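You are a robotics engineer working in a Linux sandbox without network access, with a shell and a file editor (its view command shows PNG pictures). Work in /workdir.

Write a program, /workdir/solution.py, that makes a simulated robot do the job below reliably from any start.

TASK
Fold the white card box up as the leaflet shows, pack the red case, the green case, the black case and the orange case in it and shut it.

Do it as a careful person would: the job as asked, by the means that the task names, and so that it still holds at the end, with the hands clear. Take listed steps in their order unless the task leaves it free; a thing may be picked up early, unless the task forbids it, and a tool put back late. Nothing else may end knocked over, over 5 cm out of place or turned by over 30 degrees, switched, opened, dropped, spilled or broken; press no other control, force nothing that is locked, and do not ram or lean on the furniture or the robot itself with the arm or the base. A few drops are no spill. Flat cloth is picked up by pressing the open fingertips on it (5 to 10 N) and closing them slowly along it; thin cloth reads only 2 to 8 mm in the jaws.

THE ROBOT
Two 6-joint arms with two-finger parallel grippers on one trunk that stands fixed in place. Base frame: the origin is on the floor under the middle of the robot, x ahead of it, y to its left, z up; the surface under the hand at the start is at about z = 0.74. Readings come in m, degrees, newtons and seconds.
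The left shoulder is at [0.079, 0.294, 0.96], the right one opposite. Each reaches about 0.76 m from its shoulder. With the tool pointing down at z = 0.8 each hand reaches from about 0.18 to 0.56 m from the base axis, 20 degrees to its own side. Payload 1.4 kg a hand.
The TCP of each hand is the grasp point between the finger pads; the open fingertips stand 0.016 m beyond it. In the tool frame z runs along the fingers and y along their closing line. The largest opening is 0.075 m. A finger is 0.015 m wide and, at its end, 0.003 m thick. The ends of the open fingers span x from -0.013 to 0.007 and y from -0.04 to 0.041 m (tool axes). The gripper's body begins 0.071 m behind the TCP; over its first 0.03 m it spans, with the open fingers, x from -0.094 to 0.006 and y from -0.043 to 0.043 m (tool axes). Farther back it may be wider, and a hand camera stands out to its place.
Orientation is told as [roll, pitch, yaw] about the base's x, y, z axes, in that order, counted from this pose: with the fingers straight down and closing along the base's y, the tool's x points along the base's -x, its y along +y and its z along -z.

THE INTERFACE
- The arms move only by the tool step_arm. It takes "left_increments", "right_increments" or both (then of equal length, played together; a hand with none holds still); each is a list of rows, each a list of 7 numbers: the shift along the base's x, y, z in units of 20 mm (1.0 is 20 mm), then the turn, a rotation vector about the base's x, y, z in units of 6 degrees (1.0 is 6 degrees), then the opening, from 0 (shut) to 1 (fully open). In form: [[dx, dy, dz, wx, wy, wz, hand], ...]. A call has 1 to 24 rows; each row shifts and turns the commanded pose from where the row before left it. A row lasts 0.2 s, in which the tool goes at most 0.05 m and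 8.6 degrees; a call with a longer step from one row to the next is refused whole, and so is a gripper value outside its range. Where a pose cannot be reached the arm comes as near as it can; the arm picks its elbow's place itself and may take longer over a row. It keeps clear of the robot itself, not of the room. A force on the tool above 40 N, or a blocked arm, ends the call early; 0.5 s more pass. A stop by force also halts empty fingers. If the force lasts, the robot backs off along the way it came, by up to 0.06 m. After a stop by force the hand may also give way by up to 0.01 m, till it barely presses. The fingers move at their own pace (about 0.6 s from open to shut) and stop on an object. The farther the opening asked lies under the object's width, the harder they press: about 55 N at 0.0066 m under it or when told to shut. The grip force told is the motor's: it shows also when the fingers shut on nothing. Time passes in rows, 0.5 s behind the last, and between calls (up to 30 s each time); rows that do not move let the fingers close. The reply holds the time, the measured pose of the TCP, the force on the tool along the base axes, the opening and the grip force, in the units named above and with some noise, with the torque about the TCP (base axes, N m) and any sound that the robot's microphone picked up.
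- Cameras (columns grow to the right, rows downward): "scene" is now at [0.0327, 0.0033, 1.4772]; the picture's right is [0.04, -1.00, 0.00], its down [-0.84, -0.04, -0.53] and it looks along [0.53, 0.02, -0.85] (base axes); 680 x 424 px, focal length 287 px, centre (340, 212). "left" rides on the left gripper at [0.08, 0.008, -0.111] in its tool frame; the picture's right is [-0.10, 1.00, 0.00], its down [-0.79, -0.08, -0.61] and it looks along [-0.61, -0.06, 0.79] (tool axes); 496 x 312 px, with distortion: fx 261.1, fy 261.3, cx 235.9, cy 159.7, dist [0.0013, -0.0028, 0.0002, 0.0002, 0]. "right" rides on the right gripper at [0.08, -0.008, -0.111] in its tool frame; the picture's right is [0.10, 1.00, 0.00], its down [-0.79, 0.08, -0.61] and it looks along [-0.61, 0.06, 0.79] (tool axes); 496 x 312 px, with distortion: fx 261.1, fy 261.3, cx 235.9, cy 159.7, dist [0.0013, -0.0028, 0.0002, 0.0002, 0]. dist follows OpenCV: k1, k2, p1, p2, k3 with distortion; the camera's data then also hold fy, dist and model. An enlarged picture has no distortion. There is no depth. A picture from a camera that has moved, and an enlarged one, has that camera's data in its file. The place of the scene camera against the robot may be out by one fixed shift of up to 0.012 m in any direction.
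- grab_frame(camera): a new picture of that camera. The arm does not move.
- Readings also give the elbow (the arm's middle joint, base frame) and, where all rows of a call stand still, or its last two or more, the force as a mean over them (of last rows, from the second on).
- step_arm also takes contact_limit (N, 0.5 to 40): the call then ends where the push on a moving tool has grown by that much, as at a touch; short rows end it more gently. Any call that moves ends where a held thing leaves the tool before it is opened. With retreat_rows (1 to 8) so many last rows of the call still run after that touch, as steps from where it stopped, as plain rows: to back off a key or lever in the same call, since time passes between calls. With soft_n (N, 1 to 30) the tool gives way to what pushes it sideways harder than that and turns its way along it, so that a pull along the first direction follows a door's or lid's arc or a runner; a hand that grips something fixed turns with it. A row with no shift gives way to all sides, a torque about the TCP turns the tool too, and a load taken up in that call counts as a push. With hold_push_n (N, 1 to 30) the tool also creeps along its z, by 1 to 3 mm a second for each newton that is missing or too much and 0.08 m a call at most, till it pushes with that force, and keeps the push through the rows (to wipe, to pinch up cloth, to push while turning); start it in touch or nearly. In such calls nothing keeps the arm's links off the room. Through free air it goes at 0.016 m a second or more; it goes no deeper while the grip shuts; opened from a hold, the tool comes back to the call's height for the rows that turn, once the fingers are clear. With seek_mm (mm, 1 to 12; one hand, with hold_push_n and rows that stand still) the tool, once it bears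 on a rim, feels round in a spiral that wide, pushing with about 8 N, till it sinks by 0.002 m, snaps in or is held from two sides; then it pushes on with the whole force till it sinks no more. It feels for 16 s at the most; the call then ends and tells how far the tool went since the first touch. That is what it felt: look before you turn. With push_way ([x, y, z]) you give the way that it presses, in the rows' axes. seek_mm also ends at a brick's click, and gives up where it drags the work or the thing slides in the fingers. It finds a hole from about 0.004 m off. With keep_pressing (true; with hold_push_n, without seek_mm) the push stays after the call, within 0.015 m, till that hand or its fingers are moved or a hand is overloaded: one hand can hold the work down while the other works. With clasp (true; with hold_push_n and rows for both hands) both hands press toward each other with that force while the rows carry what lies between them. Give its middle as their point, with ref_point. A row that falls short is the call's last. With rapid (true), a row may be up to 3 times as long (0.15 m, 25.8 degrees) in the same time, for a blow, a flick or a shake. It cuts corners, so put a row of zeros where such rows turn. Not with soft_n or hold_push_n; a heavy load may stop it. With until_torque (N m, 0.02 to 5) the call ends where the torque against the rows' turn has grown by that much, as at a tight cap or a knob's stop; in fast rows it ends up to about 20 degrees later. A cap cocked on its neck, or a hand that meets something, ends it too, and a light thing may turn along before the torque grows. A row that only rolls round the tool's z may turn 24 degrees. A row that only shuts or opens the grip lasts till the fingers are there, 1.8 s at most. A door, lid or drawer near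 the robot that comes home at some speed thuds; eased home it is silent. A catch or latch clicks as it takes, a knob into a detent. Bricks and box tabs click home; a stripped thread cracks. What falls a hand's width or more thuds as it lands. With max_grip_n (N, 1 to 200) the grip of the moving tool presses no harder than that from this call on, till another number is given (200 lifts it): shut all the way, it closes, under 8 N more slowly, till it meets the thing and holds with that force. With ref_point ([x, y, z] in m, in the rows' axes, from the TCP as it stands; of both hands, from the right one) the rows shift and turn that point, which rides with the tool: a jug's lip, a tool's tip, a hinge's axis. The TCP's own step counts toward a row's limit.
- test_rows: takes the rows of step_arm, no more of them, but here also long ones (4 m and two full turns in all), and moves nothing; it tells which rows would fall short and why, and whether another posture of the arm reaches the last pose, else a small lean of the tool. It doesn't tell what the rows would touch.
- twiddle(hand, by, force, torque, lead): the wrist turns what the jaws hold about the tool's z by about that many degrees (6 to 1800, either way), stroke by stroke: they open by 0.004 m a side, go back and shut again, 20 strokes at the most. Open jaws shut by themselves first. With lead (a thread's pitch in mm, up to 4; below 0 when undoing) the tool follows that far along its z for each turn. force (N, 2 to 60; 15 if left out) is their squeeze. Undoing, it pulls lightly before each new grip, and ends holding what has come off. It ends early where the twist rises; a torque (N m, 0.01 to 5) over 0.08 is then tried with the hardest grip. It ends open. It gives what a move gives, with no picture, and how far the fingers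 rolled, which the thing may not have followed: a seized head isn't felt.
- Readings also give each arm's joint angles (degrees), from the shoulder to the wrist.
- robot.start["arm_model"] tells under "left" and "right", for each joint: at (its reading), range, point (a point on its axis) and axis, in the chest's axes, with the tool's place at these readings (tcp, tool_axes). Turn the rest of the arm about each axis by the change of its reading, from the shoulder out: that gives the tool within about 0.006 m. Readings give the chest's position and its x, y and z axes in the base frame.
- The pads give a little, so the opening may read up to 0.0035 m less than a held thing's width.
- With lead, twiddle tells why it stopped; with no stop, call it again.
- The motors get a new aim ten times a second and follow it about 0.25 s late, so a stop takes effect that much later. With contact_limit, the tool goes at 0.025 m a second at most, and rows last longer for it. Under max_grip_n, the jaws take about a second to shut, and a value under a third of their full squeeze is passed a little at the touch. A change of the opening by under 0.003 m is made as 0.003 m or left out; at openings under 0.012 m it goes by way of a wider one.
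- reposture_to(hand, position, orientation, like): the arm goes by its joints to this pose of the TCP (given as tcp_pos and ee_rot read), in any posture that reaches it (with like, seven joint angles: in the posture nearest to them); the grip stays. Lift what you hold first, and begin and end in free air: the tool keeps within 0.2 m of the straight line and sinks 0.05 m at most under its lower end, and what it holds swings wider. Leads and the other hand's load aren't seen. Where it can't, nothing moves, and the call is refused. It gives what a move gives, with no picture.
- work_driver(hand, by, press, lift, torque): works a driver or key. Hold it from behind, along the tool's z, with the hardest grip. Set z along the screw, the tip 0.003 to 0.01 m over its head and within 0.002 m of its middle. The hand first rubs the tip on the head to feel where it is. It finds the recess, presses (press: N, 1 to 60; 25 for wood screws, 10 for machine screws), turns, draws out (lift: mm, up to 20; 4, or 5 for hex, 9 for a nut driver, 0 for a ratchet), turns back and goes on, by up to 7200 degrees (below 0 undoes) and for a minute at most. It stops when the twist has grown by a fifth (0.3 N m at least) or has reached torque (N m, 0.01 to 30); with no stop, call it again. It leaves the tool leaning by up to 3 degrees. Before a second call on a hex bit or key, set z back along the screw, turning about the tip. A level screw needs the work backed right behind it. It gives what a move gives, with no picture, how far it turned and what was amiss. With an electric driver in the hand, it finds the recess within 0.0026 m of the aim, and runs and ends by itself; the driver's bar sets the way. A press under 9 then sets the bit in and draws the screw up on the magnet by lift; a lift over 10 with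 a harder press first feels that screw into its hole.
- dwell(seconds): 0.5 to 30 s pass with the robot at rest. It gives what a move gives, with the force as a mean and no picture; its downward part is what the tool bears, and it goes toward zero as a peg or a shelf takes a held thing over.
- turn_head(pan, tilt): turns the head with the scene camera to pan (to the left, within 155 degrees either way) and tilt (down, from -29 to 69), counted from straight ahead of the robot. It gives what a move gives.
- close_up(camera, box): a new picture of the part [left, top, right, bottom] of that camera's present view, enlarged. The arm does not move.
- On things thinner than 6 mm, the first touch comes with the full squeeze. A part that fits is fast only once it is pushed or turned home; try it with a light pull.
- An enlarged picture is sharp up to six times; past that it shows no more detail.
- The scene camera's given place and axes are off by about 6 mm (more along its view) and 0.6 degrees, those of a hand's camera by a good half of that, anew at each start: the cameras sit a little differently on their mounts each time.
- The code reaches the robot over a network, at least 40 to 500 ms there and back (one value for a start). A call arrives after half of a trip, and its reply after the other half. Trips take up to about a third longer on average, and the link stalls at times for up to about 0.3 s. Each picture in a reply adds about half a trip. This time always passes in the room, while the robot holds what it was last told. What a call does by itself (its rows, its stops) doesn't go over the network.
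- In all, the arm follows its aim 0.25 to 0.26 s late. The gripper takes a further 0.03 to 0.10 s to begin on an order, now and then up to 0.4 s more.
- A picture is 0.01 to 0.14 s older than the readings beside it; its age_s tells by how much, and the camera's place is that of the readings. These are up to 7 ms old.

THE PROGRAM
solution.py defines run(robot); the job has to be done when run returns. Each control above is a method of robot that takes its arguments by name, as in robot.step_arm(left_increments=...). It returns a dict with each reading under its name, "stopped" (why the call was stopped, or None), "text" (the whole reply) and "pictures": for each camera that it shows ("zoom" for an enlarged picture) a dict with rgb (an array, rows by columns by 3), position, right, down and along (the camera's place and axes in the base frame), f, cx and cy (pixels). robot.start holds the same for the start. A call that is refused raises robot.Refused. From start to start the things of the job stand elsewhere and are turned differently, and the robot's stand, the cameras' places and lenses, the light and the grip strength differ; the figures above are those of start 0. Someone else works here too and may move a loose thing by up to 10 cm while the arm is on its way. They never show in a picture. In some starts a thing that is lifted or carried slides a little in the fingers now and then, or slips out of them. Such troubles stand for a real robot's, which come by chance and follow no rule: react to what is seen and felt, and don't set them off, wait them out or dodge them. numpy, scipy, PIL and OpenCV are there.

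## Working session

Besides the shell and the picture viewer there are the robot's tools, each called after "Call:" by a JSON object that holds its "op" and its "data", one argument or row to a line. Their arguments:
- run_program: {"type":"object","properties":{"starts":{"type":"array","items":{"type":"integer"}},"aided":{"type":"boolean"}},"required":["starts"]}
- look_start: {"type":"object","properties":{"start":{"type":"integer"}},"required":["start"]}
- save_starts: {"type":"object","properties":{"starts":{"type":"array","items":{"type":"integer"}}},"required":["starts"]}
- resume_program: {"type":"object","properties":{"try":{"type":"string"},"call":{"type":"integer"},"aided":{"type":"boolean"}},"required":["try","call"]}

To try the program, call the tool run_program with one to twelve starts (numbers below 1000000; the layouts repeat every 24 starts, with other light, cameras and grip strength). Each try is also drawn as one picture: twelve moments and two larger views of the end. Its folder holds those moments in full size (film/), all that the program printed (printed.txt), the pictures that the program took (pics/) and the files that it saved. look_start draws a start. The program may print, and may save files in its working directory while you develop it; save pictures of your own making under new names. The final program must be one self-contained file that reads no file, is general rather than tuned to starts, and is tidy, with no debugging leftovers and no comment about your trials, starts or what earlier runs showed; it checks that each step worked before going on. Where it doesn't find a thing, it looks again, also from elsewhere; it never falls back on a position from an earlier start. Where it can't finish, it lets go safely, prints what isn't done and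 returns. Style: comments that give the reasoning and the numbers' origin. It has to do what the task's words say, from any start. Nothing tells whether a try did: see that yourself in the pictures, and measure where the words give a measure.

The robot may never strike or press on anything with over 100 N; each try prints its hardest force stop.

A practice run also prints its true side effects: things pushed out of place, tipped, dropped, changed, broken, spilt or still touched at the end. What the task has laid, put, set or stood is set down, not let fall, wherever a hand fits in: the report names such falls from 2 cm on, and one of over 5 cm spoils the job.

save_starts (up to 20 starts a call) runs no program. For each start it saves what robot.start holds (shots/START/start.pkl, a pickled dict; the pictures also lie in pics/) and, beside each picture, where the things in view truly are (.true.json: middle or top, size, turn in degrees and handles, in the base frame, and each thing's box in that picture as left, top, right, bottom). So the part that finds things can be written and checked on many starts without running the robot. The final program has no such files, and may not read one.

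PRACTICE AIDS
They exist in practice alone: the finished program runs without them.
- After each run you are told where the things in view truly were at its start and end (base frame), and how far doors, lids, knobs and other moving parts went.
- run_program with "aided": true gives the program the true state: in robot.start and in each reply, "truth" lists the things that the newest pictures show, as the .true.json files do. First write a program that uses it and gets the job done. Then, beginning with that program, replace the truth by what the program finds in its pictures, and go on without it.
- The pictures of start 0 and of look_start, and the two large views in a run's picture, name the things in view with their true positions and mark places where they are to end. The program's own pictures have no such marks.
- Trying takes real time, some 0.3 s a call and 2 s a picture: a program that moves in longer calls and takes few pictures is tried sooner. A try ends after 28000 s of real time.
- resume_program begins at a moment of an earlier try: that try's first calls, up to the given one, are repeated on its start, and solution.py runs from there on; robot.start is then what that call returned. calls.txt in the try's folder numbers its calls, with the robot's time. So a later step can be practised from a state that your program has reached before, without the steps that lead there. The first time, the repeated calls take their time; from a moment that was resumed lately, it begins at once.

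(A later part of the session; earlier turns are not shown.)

```bash
cd /workdir; ls src dev old; wc -l src/*.py; ls runs/060_start11 runs/060_start11/pics | head -80
```

```text
dev:
cal10.pkl
e1.py
e2.py
e3.py
fake.py
kin.py
lib.py
probe_s.pkl
rect.npy
rob.py
slot.py
t1.py
t2.py
t_cal.py
t_cal2.py
t_kp.py
t_probe.py
t_probe2.py
t_rect.py
t_tip.py
tops.py
vis.py

old:
k_pinch.py

src:
a_kin.py
b_move.py
c_see.py
d_cal.py
e_model.py
f_plan.py
g_fold.py
h_ears.py
i_carry.py
j_wall.py
k_lid.py
x0.py
x1.py
x2.py
z_dev.py
  133 src/a_kin.py
  201 src/b_move.py
  171 src/c_see.py
  126 src/d_cal.py
   62 src/e_model.py
  181 src/f_plan.py
  118 src/g_fold.py
   63 src/h_ears.py
   68 src/i_carry.py
  105 src/j_wall.py
   47 src/k_lid.py
    0 src/x0.py
   38 src/x1.py
   31 src/x2.py
   84 src/z_dev.py
 1428 total
runs/060_start11:
calls.txt
ck_half.pkl
end.pkl
end.png
film
film.png
p01.png
p02.png
p03.png
p04.png
p05.png
p06.png
p07.png
p08.png
p09.png
p10.png
p11.png
p12.png
p13.png
p14.png
p15.png
p16.png
p17.png
p18.png
p19.png
p20.png
pics
printed.txt
solution.py

runs/060_start11/pics:
583_zoom.json
583_zoom.png
590_zoom.json
590_zoom.png
593_zoom.json
593_zoom.png
596_zoom.json
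596_zoom.png
598_zoom.json
598_zoom.png
600_zoom.json
600_zoom.png
602_zoom.json
602_zoom.png
606_zoom.json
606_zoom.png
608_zoom.json
608_zoom.png
610_zoom.json
610_zoom.png
612_zoom.json
612_zoom.png
614_zoom.json
614_zoom.png
618_zoom.json
618_zoom.png
620_zoom.json
620_zoom.png
622_zoom.json
622_zoom.png
624_zoom.json
624_zoom.png
626_zoom.json
626_zoom.png
628_zoom.json
628_zoom.png
630_zoom.json
630_zoom.png
632_zoom.json
632_zoom.png
635_zoom.json
635_zoom.png
639_zoom.json
639_zoom.png
```

```bash
cd /workdir; cat src/a_kin.py src/b_move.py
```

```text
import re
from copy import copy
from itertools import product

import cv2
import numpy as np
from scipy import ndimage as ndi
from scipy.optimize import least_squares
from scipy.spatial.transform import Rotation

rad, deg = np.radians, np.degrees
HANDS = ("left", "right")
SIDE = {"left": 1, "right": -1}
TABLE = 0.74


class Trouble(Exception):
    """A step that could not be done."""


# ---------------------------------------------------------------- geometry

def rot_x(a):
    c, s = np.cos(a), np.sin(a)
    return np.array([[1, 0, 0], [0, c, -s], [0, s, c]])


def rot_y(a):
    c, s = np.cos(a), np.sin(a)
    return np.array([[c, 0, s], [0, 1, 0], [-s, 0, c]])


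def rot_z(a):
    c, s = np.cos(a), np.sin(a)
    return np.array([[c, -s, 0], [s, c, 0], [0, 0, 1]])


def turn(vector):
    return cv2.Rodrigues(np.asarray(vector, float))[0]


def turn_vector(R):
    return Rotation.from_matrix(R).as_rotvec()


def unit(v):
    return np.asarray(v, float) / np.linalg.norm(v)


def wrap(a, period=2 * np.pi):
    return (a + period / 2) % period - period / 2


DOWN = np.diag([-1.0, 1.0, -1.0])


def from_angles(roll, pitch, yaw):
    """Tool axes for an orientation as the readings give it."""
    return rot_z(rad(yaw)) @ rot_y(rad(pitch)) @ rot_x(rad(roll)) @ DOWN


# ---------------------------------------------------------------- the arms
# Link lengths and joint ranges are those of robot.start["arm_model"], without its idle third
# joint. Poses in this program are those of the middle of the fingers' end, not of the TCP.

LOW = rad([-148, -88, 2, -88, 2, -118])
HIGH = rad([173, 118, 175, 88, 178, 118])
LEVEL = np.array([[0.0, 0, 1], [0, 1, 0], [-1, 0, 0]])   # tool axes of the straight wrist
TIP = np.array([0.001, 0, 0.016])                        # the fingers' end, from the TCP
WRIST = np.array([0.045, 0, 0.1823])                     # the fingers' end, from the wrist
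GAP = 0.075


def chain(hand, q):
    """Points and axes of the six joints, then place and axes of the fingers' end."""
    s = SIDE[hand]
    R1 = rot_z(-s * q[0])
    R2 = R1 @ rot_y(q[1])
    R3 = R2 @ rot_y(q[2] - np.pi / 2)
    R4 = R3 @ rot_y(q[3])
    R5 = R4 @ rot_z(s * (q[4] - np.pi / 2))
    R = R5 @ rot_x(-s * q[5]) @ LEVEL
    points = np.cumsum([[0.06, 0.3 * s, 0.96], R1 @ [0.02, 0, 0], R2 @ [0, 0, 0.264],
                        R3 @ [0.245, 0, 0.06], R4 @ [0.074, 0, 0], [0, 0, 0]], axis=0)
    axes = np.array([[0, 0, -s], R1[:, 1], R1[:, 1], R1[:, 1], s * R4[:, 2], -s * R5[:, 0]])
    return points, axes, points[5] + R @ WRIST, R


def forward(hand, q):
    return chain(hand, q)[2:]


def inverse(hand, p, R):
    """Joint angles with the elbow up, or None where the arm is too short."""
    s = SIDE[hand]
    w = p - R @ WRIST - [0.06, 0.3 * s, 0.96]
    swing = np.arctan2(w[1], w[0])
    M = rot_z(-swing) @ R @ LEVEL.T
    pitch = np.arctan2(-M[2, 0], M[0, 0])
    out, up = np.hypot(w[0], w[1]) - 0.02 - 0.074 * np.cos(pitch), w[2] + 0.074 * np.sin(pitch)
    upper, fore = 0.264, np.hypot(0.245, 0.06)
    c = (out ** 2 + up ** 2 - upper ** 2 - fore ** 2) / (2 * upper * fore)
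    if abs(c) > 1:
        return None
    bend = np.arccos(c)
    shoulder = np.arctan2(out, up) - np.arctan2(fore * np.sin(bend), upper + fore * c)
    elbow = bend + np.arctan2(0.06, 0.245)
    return np.array([-s * swing, shoulder, elbow, pitch - shoulder - elbow + np.pi / 2,
                     np.pi / 2 + s * np.arcsin(np.clip(M[1, 0], -1, 1)),
                     -s * np.arctan2(-M[1, 2], M[1, 1])])


def spare(hand, p, R):
    """Degrees left to the nearest joint limit; a nearly straight elbow counts as one."""
    q = inverse(hand, p, R)
    if q is None:
        return -90.0
    return deg(min((q - LOW).min(), (HIGH - q).min(), q[2] - rad(22)))


def jacobian(hand, q):
    points, axes, p, _ = chain(hand, q)
    return np.cross(axes, p - points).T


def sag(hand, q):
    """The two wrist hinges give 0.8 degrees per N m under the gripper's weight."""
    points, axes, _, R = chain(hand, q)
    out = np.zeros(6)
    for j in (3, 4):
        lever = 1.05 * (points[5] - points[j]) + 0.7 * 0.07 * R[:, 2]
        out[j] = rad(0.8) * axes[j] @ np.cross(lever, [0, 0, -9.81])
    return out


# ---------------------------------------------------------------- motion

STIFFNESS = np.array([80.0, 80, 80, 10, 10, 10])        # N m per radian, from pressing on a table
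GIVE = rad([0, 0, 0, 0.8, 0.8, 0.8])                    # per N m: what the wrist gives unread
FRICTION = rad([0.25, 0.62, 0.40, 0.25, 0.35, 0.35])    # how far a moving joint trails its command


class Way:
    """A waypoint: place and axes of the fingers' end, opening (m), push on the work (N)."""

    def __init__(self, p=None, R=None, gap=None, push=(0, 0, 0), twist=(0, 0, 0)):
        self.p = None if p is None else np.array(p, float)
        self.R, self.gap, self.push, self.twist = R, gap, np.array(push, float), np.array(twist, float)

    def after(self, last):
        return Way(last.p if self.p is None else self.p, last.R if self.R is None else self.R,
                   last.gap if self.gap is None else self.gap, self.push, self.twist)

    def toward(self, other, t):
        return Way(self.p + t * (other.p - self.p), turn(t * turn_vector(other.R @ self.R.T)) @ self.R,
                   self.gap + t * (other.gap - self.gap), self.push + t * (other.push - self.push),
                   self.twist + t * (other.twist - self.twist))


def bending(hand, q, way):
    """How far the command must lie beyond the joints for the push and twist of a waypoint."""
    points, axes, p, _ = chain(hand, q)
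    return (np.cross(axes, p - points) @ way.push + axes @ way.twist) * (1 / STIFFNESS + GIVE)


class Arm:
    """One arm: where it truly is, and the commands that bring it to a true pose."""

    def __init__(self, hand, reply):
        self.hand = hand
        self.offset = np.zeros(6)      # true joint angles less their readings
        self.droop = np.zeros(6)       # readings less commands, apart from friction
        self.read(reply)
        self.restart()

    def read(self, reply):
        R = from_angles(*reply[self.hand + "_ee_rot"])
        self.told = (np.array(reply[self.hand + "_tcp_pos"]) + R @ TIP, R)
        self.q = inverse(self.hand, *self.told)
        if self.q is None:
            self.q = rad(np.delete(reply[self.hand + "_joint angles"], 2))
        self.gap = reply[self.hand + "_opening"]
        self.force = np.array(reply[self.hand + "_wrist_force"])

    def restart(self):
        """At the start and after a stop the robot's command is the pose that it reads."""
        self.command, self.q_command = self.told, self.q.copy()
        self.q_aim, self.way = self.q.copy(), np.zeros(6)
        self.goal = Way(*self.pose(), min(self.gap, GAP))

    def pose(self):
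        return forward(self.hand, self.q + self.offset + sag(self.hand, self.q) + GIVE * self.torque())

    def torque(self):
        return STIFFNESS * (self.q - self.q_command - self.droop + self.way * FRICTION)

    def reading_for(self, p, R):
        q = inverse(self.hand, p, R)
        if q is None or (q < LOW).any() or (q > HIGH).any():
            raise Trouble(f"the {self.hand} hand can't reach {np.round(p, 3)}")
        return q - self.offset - sag(self.hand, q)

    def row(self, goal):
        """The row that leads on to goal, with friction and the wanted push allowed for."""
        q = self.reading_for(goal.p, goal.R)
        self.way = np.clip(self.way + (q - self.q_aim) / rad(0.15), -1, 1)
        self.q_aim, self.goal = q, goal
        return self.row_to(q + self.way * FRICTION - self.droop + bending(self.hand, q, goal))

    def row_to(self, q):
        self.q_command = np.clip(q, LOW + 0.005, HIGH - 0.005)
        (p0, R0), (p, R) = self.command, forward(self.hand, self.q_command)
        self.command = (p, R)
        shift, spin = (p - R @ TIP) - (p0 - R0 @ TIP), turn_vector(R @ R0.T)
        return [*(shift / 0.02).tolist(), *(deg(spin) / 6).tolist(), float(np.clip(self.goal.gap / GAP, 0, 1))]

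    def trial_rows(self, ways, shift):
        """The rows for these waypoints, with nothing changed in the arm's state."""
        twin = copy(self)
        return [twin.row(Way(w.p + shift, w.R, w.gap, w.push)) for w in ways]

    def miss(self):
        return self.pose()[0] - self.goal.p

    def force_for(self, shift):
        """The push that bends the arm by this shift of the fingers' end."""
        J = jacobian(self.hand, self.q)
        return np.linalg.solve(J * (1 / STIFFNESS + GIVE) @ J.T, shift)

    def load(self):
        """The force on the fingers' end, from how far the joints are bent off their command."""
        weight = 1 / (STIFFNESS * FRICTION)
        return np.linalg.lstsq(jacobian(self.hand, self.q).T * weight[:, None], self.torque() * weight, rcond=None)[0]


class Body:
    """Both arms, moved together along waypoints."""

    def __init__(self, robot):
        self.robot = robot
        self.arm = {h: Arm(h, robot.start) for h in HANDS}

    def send(self, rows, **options):
        """One row a step for each hand; gives the number of steps done before the fingers lost touch."""
        pieces, steps = {h: [] for h in rows}, []
        for i, step in enumerate(np.array(list(rows.values())).swapaxes(0, 1)):
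            count = int(max(np.linalg.norm(step[:, :3], axis=1).max() / 2.4, np.linalg.norm(step[:, 3:6], axis=1).max() / 1.4)) + 1
            for h, row in zip(rows, step):
                pieces[h] += [[*(row[:6] / count).tolist(), float(row[6])]] * count
            steps += [i] * count
        size = int(np.ceil(len(steps) / np.ceil(len(steps) / 24)))
        for i in range(0, len(steps), size):
            self.reply = self.robot.step_arm(**{h + "_increments": r[i:i + size] for h, r in pieces.items()}, **options)
            for arm in self.arm.values():
                arm.read(self.reply)
            stop = self.reply["stopped"] or "".join(line for line in self.reply["text"].split("\n") if "out of reach" in line)
            if stop:
                for h in rows:
                    self.arm[h].restart()
                if "left the tool" not in stop:
                    raise Trouble(f"a move was cut short: {stop}")
                print("LOST", stop)
                return steps[min(i + int(re.search(r"row (\d+)", stop).group(1)), len(steps)) - 1]
        return steps[-1] + 1

    def move(self, paths, step=0.015, spin=5.0, rest=0, carrying=False, **options):
        """Straight lines through each hand's waypoints, step (m) and spin (degrees) a row at most."""
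        paths = {h: [p] if isinstance(p, Way) else p for h, p in paths.items()}
        last = {h: self.arm[h].goal for h in paths}
        goals = {h: [] for h in paths}
        for i in range(max(map(len, paths.values()))):
            ends = {h: p[i].after(last[h]) if i < len(p) else last[h] for h, p in paths.items()}
            count = max(max(np.linalg.norm(e.p - last[h].p) / step,
                            deg(np.linalg.norm(turn_vector(e.R @ last[h].R.T))) / spin,
                            np.linalg.norm(e.push - last[h].push) / 3,
                            abs(e.gap - last[h].gap) / 0.025, 1) for h, e in ends.items())
            count = int(np.ceil(count - 1e-6))
            for h, e in ends.items():
                goals[h] += [last[h].toward(e, (k + 1) / count) for k in range(count)]
            last = ends
        for h in paths:
            for g in goals[h]:
                self.arm[h].reading_for(g.p, g.R)
        goals = {h: g + g[-1:] * rest for h, g in goals.items()}
        # Card that slides between the fingers ends a call as a lost load does; the move then goes on.
        for _ in range(8):
            done = self.send({h: [self.arm[h].row(g) for g in goals[h]] for h in paths}, **options)
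            goals = {h: g[done:] for h, g in goals.items()}
            if not any(goals.values()):
                return
            if carrying:
                break
        raise Trouble("what the hand held has left it")

    def travel(self, paths, **options):
        """A brisk move through free air; the miss at its end tells how the arm droops."""
        self.move(paths, step=0.03, spin=6.0, **options)
        for h in paths:
            arm = self.arm[h]
            arm.droop += 0.35 * np.clip(arm.q - arm.q_aim, -0.03, 0.03)

    def follow(self, hand, ways, within=0.004, step=0.005, most=2.5):
        """Waypoints against a load known only roughly: lag or lead along the push changes its size."""
        arm, effort = self.arm[hand], 1.0
        for way in ways:
            size, direction = np.linalg.norm(way.push), unit(way.push)
            for _ in range(3):
                self.move({hand: Way(way.p, way.R, way.gap, effort * way.push)}, step=step)
                self.trace(hand)
                lag = -arm.miss() @ direction
                effort = np.clip(effort + 0.7 * arm.force_for(lag * direction) @ direction / size, 0, most)
                if abs(lag) < within or lag < 0 < effort - 0.3:
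                    break
            if abs(lag) > 0.02:
                raise Trouble("the fingertip has lost the panel" if lag < 0 else "the panel doesn't give way")

    def trace(self, hand):
        pass

    def settle(self, hands, within=0.0015, tries=3):
        """Take up what is left of the miss, in free air."""
        for _ in range(tries):
            rows = {}
            for h in hands:
                arm = self.arm[h]
                if np.linalg.norm(arm.miss()) > within:
                    error = arm.q_aim - arm.q
                    way = np.where(abs(error) > rad(0.2), np.sign(error), arm.way)
                    q = arm.q_command + np.where(way * arm.way < 0, (way - arm.way) * FRICTION * 0.8, 0)
                    arm.way = way
                    rows[h] = [arm.row_to(q + np.where(abs(error) > rad(0.12), 0.8 * error, 0))]
            if not rows:
                return
            self.send(rows)
```

```bash
cd /workdir; cat src/c_see.py src/d_cal.py src/e_model.py
```

```text
# ---------------------------------------------------------------- the box
# Box frame: origin on the table under the middle of the floor, x toward the lid, y to the left,
# z up. The outline is the left half of the flat blank in mm, measured on an enlarged picture.

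HALF = np.array([
    (-151.5, 0), (-151.5, 30.2), (-154.6, 32), (-154.6, 63), (-151.5, 65.5), (-151.5, 80.8), (-111.5, 84),
    (-104.7, 84), (-104.7, 87), (-58.5, 87), (-58.5, 90), (-113, 90), (-113, 117.8), (-93.3, 127.5),
    (-58.5, 127.5), (-58.5, 129.5), (58.5, 129.5), (58.5, 127.5), (89, 127.5), (108.8, 117.6), (108.8, 90),
    (58.5, 90), (58.5, 86.5), (104.7, 86.5), (104.7, 82.5), (111.5, 82.5), (112.3, 88.7), (116.5, 95.2),
    (125, 103), (135.5, 109.8), (149, 116.6), (197, 116.6), (210.3, 82.5), (216.5, 82.5), (216.5, 77.3),
    (251.3, 65), (251.3, 0)]) / 1000
OUTLINE = np.vstack([HALF, (HALF * [1, -1])[-2:0:-1]])
CARD = 0.003      # height of the flat card's upper face


def rim_points(polygon, step=0.004, shortest=0.008, trim=0.003):
    """Points along a polygon's sides, and the outward normals there."""
    x, y = polygon.T
    sense = np.sign(np.sum(x * np.roll(y, -1) - y * np.roll(x, -1)))
    points, normals = [], []
    for a, b in zip(polygon, np.roll(polygon, -1, 0)):
        length = np.linalg.norm(b - a)
        if length >= shortest:
            t = (b - a) / length
            for s in np.linspace(trim, length - trim, int((length - 2 * trim) / step) + 1):
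                points.append(a + t * s)
                normals.append(sense * np.array([t[1], -t[0]]))
    return np.array(points), np.array(normals)


def blank_rim():
    """The blank's rim against the table, without the narrow slits beside the ears."""
    p, n = rim_points(OUTLINE)
    keep = ~((abs(abs(p[:, 1]) - 0.088) < 0.004) & (abs(n[:, 1]) > 0.9) & (p[:, 0] < 0.11))
    return np.c_[p, np.full(len(p), CARD)][keep], np.c_[n, np.zeros(len(n))][keep]


class Frame:
    """A place and turn on the table."""

    def __init__(self, x, y, yaw):
        self.x, self.y, self.yaw = x, y, wrap(yaw)
        self.origin, self.R = np.array([x, y, TABLE]), rot_z(yaw)

    def __call__(self, *point):
        return self.origin + np.asarray(point[0] if len(point) == 1 else point, float) @ self.R.T

    def local(self, point):
        return (np.asarray(point) - self.origin) @ self.R

    def __repr__(self):
        return f"({self.x:.4f}, {self.y:.4f}, {deg(self.yaw):.1f} deg)"


# ---------------------------------------------------------------- pictures

class View:
    """A picture and the camera that took it."""

    def __init__(self, picture):
        self.rgb = picture["rgb"]
        self.smooth = cv2.GaussianBlur(self.rgb.astype(np.float32), (0, 0), 0.7)
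        self.place = np.array(picture["position"], float)
        u, _, v = np.linalg.svd(np.array([picture["right"], picture["down"], picture["along"]]).T)
        self.axes = u @ v
        self.f = np.array([picture["f"], picture.get("fy", picture["f"])])
        self.centre = np.array([picture["cx"], picture["cy"]])
        self.dist = picture.get("dist")

    def pixel(self, points, place=None, axes=None):
        d = (np.asarray(points) - (self.place if place is None else place)) @ (self.axes if axes is None else axes)
        depth = np.maximum(d[..., 2], 1e-3)
        x, y = d[..., 0] / depth, d[..., 1] / depth
        if self.dist is not None:
            k1, k2, p1, p2, k3 = self.dist
            r = np.minimum(x * x + y * y, 2.0)
            g = 1 + r * (k1 + r * (k2 + r * k3))
            x, y = x * g + 2 * p1 * x * y + p2 * (r + 2 * x * x), y * g + p1 * (r + 2 * y * y) + 2 * p2 * x * y
        return np.stack([x, y], -1) * self.f + self.centre

    def inside(self, uv, border=4):
        return ((uv > border) & (uv < np.array(self.rgb.shape[1::-1]) - border)).all(-1)

    def colour(self, uv):
        uv = (uv - 0.5).astype(np.float32)
        return cv2.remap(self.smooth, uv[..., 0], uv[..., 1], cv2.INTER_LINEAR)

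    def top_view(self, x, y, z):
        """The picture laid on a level grid; what lies outside it is black."""
        X, Y = np.meshgrid(x, y, indexing="ij")
        return self.colour(self.pixel(np.stack([X, Y, np.full_like(X, z)], -1)))

    def rim(self, points, normals, reach):
        """Seek the step from card to table across each rim point: found?, pixel, pixel normal."""
        uv = self.pixel(points)
        along = self.pixel(points + 0.001 * np.cross(normals, [0, 0, 1.0])) - uv
        n = along[:, ::-1] * [1, -1]
        n /= np.linalg.norm(n, axis=1)[:, None] + 1e-9
        n *= np.sign((n * (self.pixel(points + 0.001 * normals) - uv)).sum(1))[:, None]
        t = np.arange(-reach - 3, reach + 3.01, 0.5)
        profile = self.colour(uv[:, None] + n[:, None] * t[None, :, None])
        drop = np.zeros(profile.shape[:2])
        drop[:, 2:-2] = profile[:, :-4, 0] - profile[:, 4:, 0]
        valid = drop * (blueness(np.roll(profile, -6, 1)) > 0.12)
        valid[:, :6] = valid[:, -6:] = 0
        k, i = np.clip(valid.argmax(1), 1, len(t) - 2), np.arange(len(uv))
        a, b, c = drop[i, k - 1], drop[i, k], drop[i, k + 1]
        peak = t[k] + 0.5 * np.clip(0.5 * (a - c) / np.minimum(a - 2 * b + c, -1e-6), -1, 1)
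        return self.inside(uv) & (valid[i, k] > 12), uv + n * peak[:, None], n


def blueness(rgb):
    """About 0.35 on the blue table and near 0 on card, arms and walls."""
    return (rgb[..., 2] - rgb[..., 0]) / (rgb[..., 2] + rgb[..., 0] + 10)


def find_blank(view):
    """Slide and turn the outline over a top view: card inside it, table around it."""
    cell = 0.004
    x, y = np.arange(-0.05, 1.0, cell), np.arange(-0.65, 0.65, cell)
    top = view.top_view(x, y, TABLE + CARD)
    table = blueness(top) > 0.17
    card = ~table & (top[..., 0] > 2.0 * np.median(top[table][:, 0]))
    seen = card.astype(np.float32) - table
    half, best = 68, (-1, None)
    for yaw in rad(np.arange(0, 360, 3)):
        shape = np.zeros((2 * half + 1,) * 2, np.uint8)
        corners = (OUTLINE - [0.05, 0]) @ rot_z(yaw)[:2, :2].T / cell + half
        cv2.fillPoly(shape, [np.round(corners[:, ::-1] * 16).astype(np.int32)], 1, shift=4)
        ring = cv2.dilate(shape, np.ones((7, 7), np.uint8)) - shape
        band = shape - cv2.erode(shape, np.ones((7, 7), np.uint8))
        pattern = (0.2 * shape / shape.sum() + 0.4 * band / band.sum() - 0.4 * ring / ring.sum()).astype(np.float32)
        _, score, _, (j, i) = cv2.minMaxLoc(cv2.matchTemplate(seen, pattern, cv2.TM_CCORR))
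        if score > best[0]:
            best = (score, Frame(x[i + half] - 0.05 * np.cos(yaw), y[j + half] - 0.05 * np.sin(yaw), yaw))
    return best


def fit_camera(view, frame, reaches):
    """Move the view's camera till the blank's rim fits; gives the number of points that agree."""
    points, normals = blank_rim()
    points, normals = frame(points), normals @ frame.R.T
    for reach in reaches:
        found, uv, n = view.rim(points, normals, reach)
        if found.sum() < 30:
            return 0

        def misses(x):
            seen = view.pixel(points[found], view.place + x[:3], turn(x[3:]) @ view.axes)
            return np.r_[((seen - uv[found]) * n[found]).sum(1), x[:3] / 0.02, x[3:] / 0.1]

        fit = least_squares(misses, np.zeros(6), loss="cauchy", f_scale=max(0.4, reach / 6), x_scale=0.01)
        view.place, view.axes = view.place + fit.x[:3], turn(fit.x[3:]) @ view.axes
    view.spread = np.linalg.inv(fit.jac.T @ fit.jac) * 0.4 ** 2
    return int((abs(fit.fun[:-6]) < 0.7).sum())


def finger_apex(view, guess):
    """The outermost point of a dark fingertip that stands before the white card."""
    scale = view.f[0] / 261
    x0, y0 = np.maximum(guess - 26 * scale, 0).astype(int)
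    x1, y1 = (guess + 26 * scale).astype(int)
    grey = cv2.resize(view.smooth[y0:y1, x0:x1].mean(2), None, fx=4, fy=4, interpolation=cv2.INTER_CUBIC)
    dark, light = np.percentile(grey, [3, 70])
    parts, _ = ndi.label(grey < (dark + light) / 2)
    rows, columns = np.nonzero(parts == np.bincount(parts[-1], minlength=2)[1:].argmax() + 1)
    if len(rows) == 0 or light < 1.6 * dark:
        return None
    return np.array([x0 + (columns[rows < rows.min() + 6 * scale].mean() + 0.5) / 4, y0 + rows.min() / 4])


# ---------------------------------------------------------------- finding one's place

APEX = np.array([[0.006, 0.0385, -0.0005], [0.006, -0.0385, -0.0005]])   # open fingertips in a hand picture
PARK = {h: (np.array([0.27, 0.40 * SIDE[h], 0.93]), DOWN) for h in HANDS}


class Eyes(Body):
    """The body with its cameras, and the calibration of both on the flat blank."""

    def __init__(self, robot):
        super().__init__(robot)
        self.mount = {}
        for h in HANDS:
            view, (p, R) = View(robot.start["pictures"][h]), self.arm[h].told
            self.mount[h] = ((view.place - p) @ R, R.T @ view.axes)
        self.scene_error = np.zeros(6)
        self.overview = self.corrected(View(robot.start["pictures"]["scene"]), "scene")

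    def corrected(self, view, camera):
        if camera == "scene":
            view.place = view.place + self.scene_error[:3]
            view.axes = turn(self.scene_error[3:]) @ view.axes
        else:
            p, R = self.arm[camera].pose()
            view.place, view.axes = p + R @ self.mount[camera][0], R @ self.mount[camera][1]
        return view

    def look(self, camera, box=None):
        if box is None:
            picture = self.robot.grab_frame(camera=camera)["pictures"][camera]
        else:
            picture = self.robot.close_up(camera=camera, box=[int(b) for b in box])["pictures"]["zoom"]
        view = self.corrected(View(picture), camera)
        if camera == "scene" and box is None:
            self.overview = view
        return view

    def look_at(self, points, border=6):
        """An enlarged scene picture that holds these points."""
        uv = self.overview.pixel(np.atleast_2d(points))
        size = np.array(self.overview.rgb.shape[1::-1])
        middle, half = (uv.min(0) + uv.max(0)) / 2, (uv.max(0) - uv.min(0)) / 2 + border
        half = size * min(max((half / size).max(), 1 / 12), 0.5)
        middle = np.clip(middle, half, size - half)
        return self.look("scene", np.r_[middle - half, middle + half])

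    def park(self, hands=HANDS):
        self.travel({h: Way(*PARK[h]) for h in hands})

    def calibrate(self):
        """Joint offsets, camera mounts and the blank's place, from views of the flat blank."""
        score, frame = find_blank(self.look("scene"))
        print('blank', score, frame)
        scene = self.look_at(frame(np.c_[OUTLINE, np.zeros(len(OUTLINE))]), 10)
        told = (scene.place, scene.axes)
        print('scene', fit_camera(scene, frame, (14, 8, 4, 3)))
        shots, tips = [], {}
        for h in HANDS:
            s = SIDE[h]
            middle = frame(0.03, 0, 0)
            for i, (yaw, pitch, roll, height) in enumerate([(-30, -10, 0, .10), (0, -5, 22, .12), (20, -22, -10, .11), (-45, -25, -15, .13), (-85, -10, 0, .11), (-70, -5, 25, .13), (-40, 12, 0, .12)]):
                R = from_angles(s * roll, pitch, s * yaw)
                sight = R @ self.mount[h][1] @ unit([0, -0.2, 1])
                eye = middle + sight * (height + 0.12) / sight[2]
                p = eye - R @ self.mount[h][0]
                toward = unit([0.06 - p[0], 0.3 * s - p[1], 0])
                while spare(h, p, R) < 8 and np.linalg.norm(p[:2] - middle[:2]) < 0.2:
                    p = p + 0.01 * toward
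                if spare(h, p, R) < 8:
                    continue
                self.travel({h: Way(p, R, GAP)})
                view = self.look(h)
                count = fit_camera(view, frame, (30, 15, 8, 4, 3))
                print(h, i, count, p, self.arm[h].miss() * 1000)
                if count > 60:
                    shots.append((h, self.arm[h].q, self.arm[h].way.copy(), frame.local(view.place), frame.R.T @ view.axes, view.spread))
                if h not in tips:
                    view = self.look(h, (140, 100, 340, 225))
                    p, R = self.arm[h].pose()
                    found = [finger_apex(view, uv) for uv in view.pixel(p + APEX @ R.T)]
                    if all(uv is not None for uv in found):
                        tips[h] = (np.array(found) - view.centre) / view.f
            self.park([h])
        self.raw = (shots, tips, dict(self.mount), frame)
        x = solve_calibration(shots, tips, self.mount, frame)
        for h, part in zip(HANDS, x[:24].reshape(2, 12)):
            self.arm[h].offset = part[:6]
            self.mount[h] = (self.mount[h][0] + part[6:9], turn(part[9:]) @ self.mount[h][1])
            self.arm[h].goal = Way(*self.arm[h].pose(), self.arm[h].goal.gap)
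        self.box = Frame(*x[24:27])
        place, axes = self.box(frame.local(scene.place)), self.box.R @ frame.R.T @ scene.axes
        self.scene_error = np.r_[place - told[0], turn_vector(axes @ told[1].T)]
        print('box', self.box, 'scene', self.scene_error[:3] * 1000, deg(self.scene_error[3:]))


def solve_calibration(shots, tips, mounts, frame):
    def misses(x, raw=False):
        box, out, plain = Frame(*x[24:27]), [], []
        parts = dict(zip(HANDS, x[:24].reshape(2, 12)))
        eye = {h: (mounts[h][0] + parts[h][6:9], turn(parts[h][9:]) @ mounts[h][1]) for h in HANDS}
        for (h, q, way, place, axes, _), weight in zip(shots, weights):
            p, R = forward(h, q + parts[h][:6] + sag(h, q))
            miss = np.r_[p + R @ eye[h][0] - box(place), turn_vector(R @ eye[h][1] @ (box.R @ axes).T)]
            out.append(weight @ miss)
            plain.append(np.r_[miss[:3] * 1000, deg(miss[3:])])
        for h, seen in tips.items():
            d = (APEX - eye[h][0]) @ eye[h][1]
            out.append((d[:, :2] / d[:, 2:] - seen).ravel() / 0.002)
        if raw:
            return np.array(plain), out[len(shots):]
        prior = np.r_[np.full(6, 0.03), np.full(3, 0.004), np.full(3, 0.007)]
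        return np.r_[np.concatenate(out), x[:24] / np.r_[prior, prior]]

    weights = []
    for h, q, _, place, _, spread in shots:
        points, axes, _, _ = chain(h, q)
        play = np.c_[np.cross(axes, frame(place) - points), axes].T * rad([0.15, 0.08, 0.08, 0.1, 0.1, 0.1])
        weights.append(np.linalg.cholesky(np.linalg.inv(spread + play @ play.T + np.diag([3e-4] * 3 + [1e-3] * 3) ** 2)).T)
    fit = least_squares(misses, np.r_[np.zeros(24), frame.x, frame.y, frame.yaw], loss="soft_l1", f_scale=2, x_scale=0.01)
    plain, tip = misses(fit.x, True)
    print('cal rms', plain.std(0), tip)
    for part in fit.x[:24].reshape(2, 12):
        print('  ', deg(part[:6]), part[6:9] * 1000, deg(part[9:]))
    return fit.x


# ---------------------------------------------------------------- the box's panels
# Each panel: parent, middle of its crease, the way it extends from there, and its outline when
# flat (mm). The creases lie in the middle of the card's thickness.

def mirrored(half):
    return half + [(u, -v) for u, v in half[::-1]]


def box_panels():
    panels = {
        "floor": (None, (0, 0), (1, 0), mirrored([(-61.5, 86.5), (61.5, 86.5)])),
        "front wall": ("floor", (-61.5, 0), (-1, 0), mirrored([(-104.5, 87), (-61.5, 87)])),
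        "wall top": ("front wall", (-104.5, 0), (-1, 0), mirrored([(-111.5, 84), (-104.5, 84)])),
        "inner wall": ("wall top", (-111.5, 0), (-1, 0), mirrored([(-151.5, 80.8), (-111.5, 84)])),
        "back wall": ("floor", (61.5, 0), (1, 0), mirrored([(61.5, 86.5), (104.5, 86.5)])),
        "lid": ("back wall", (104.5, 0), (1, 0), mirrored([(104.5, 82.5), (216.5, 82.5)])),
        "flap": ("lid", (216.5, 0), (1, 0), mirrored([(216.5, 77.3), (251.3, 65)]))}
    for name, s in SIDE.items():
        for part, (parent, crease, out, outline) in {
            "side": ("floor", (0, 86.5), (0, 1), [(-58.5, 86.5), (-58.5, 129.5), (58.5, 129.5), (58.5, 86.5)]),
            "front ear": (name + " side", (-58.5, 108.7), (-1, 0),
                          [(-58.5, 90), (-113, 90), (-113, 117.8), (-93.3, 127.5), (-58.5, 127.5)]),
            "back ear": (name + " side", (58.5, 108.7), (1, 0),
                         [(58.5, 127.5), (89, 127.5), (108.8, 117.6), (108.8, 90), (58.5, 90)]),
            "wing": ("lid", (173, 82.5), (0, 1), [(111.5, 82.5), (116.5, 95.2), (125, 103), (135.5, 109.8),
                                                  (149, 116.6), (197, 116.6), (210.3, 82.5)])}.items():
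            flip = np.array([1, s])
            panels[f"{name} {part}"] = (parent, crease * flip, out * flip, outline * flip)
    return {name: (parent, np.r_[crease, 1.5] / 1000, np.r_[out, 0.0], np.c_[outline, np.full(len(outline), 1.5)] / 1000)
            for name, (parent, crease, out, outline) in panels.items()}


PANELS = box_panels()


def family(name):
    """A panel and all that hang on it."""
    return [name] + [n for child in PANELS if PANELS[child][0] == name for n in family(child)]


def folding(name, angles):
    """Turn and shift that take a panel from the flat blank to its place at these crease angles."""
    parent, crease, out, _ = PANELS[name]
    if parent is None:
        return np.eye(3), np.zeros(3)
    R, t = folding(parent, angles)
    bend = turn(np.cross(out, [0, 0, 1.0]) * rad(angles.get(name, 0)))
    return R @ bend, R @ (crease - bend @ crease) + t


def folded(name, points, angles):
    R, t = folding(name, angles)
    return points @ R.T + t


def standing_edges(angles, leave=()):
    """Points along the panels' edges that stand clear of the table, in the box frame."""
    points = np.vstack([folded(name, np.c_[(p := rim_points(outline[:, :2], 0.008, 0.004, 0)[0]), np.full(len(p), CARD / 2)], angles)
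                        for name, (_, _, _, outline) in PANELS.items() if name not in leave])
    return points[points[:, 2] > 0.006]
```

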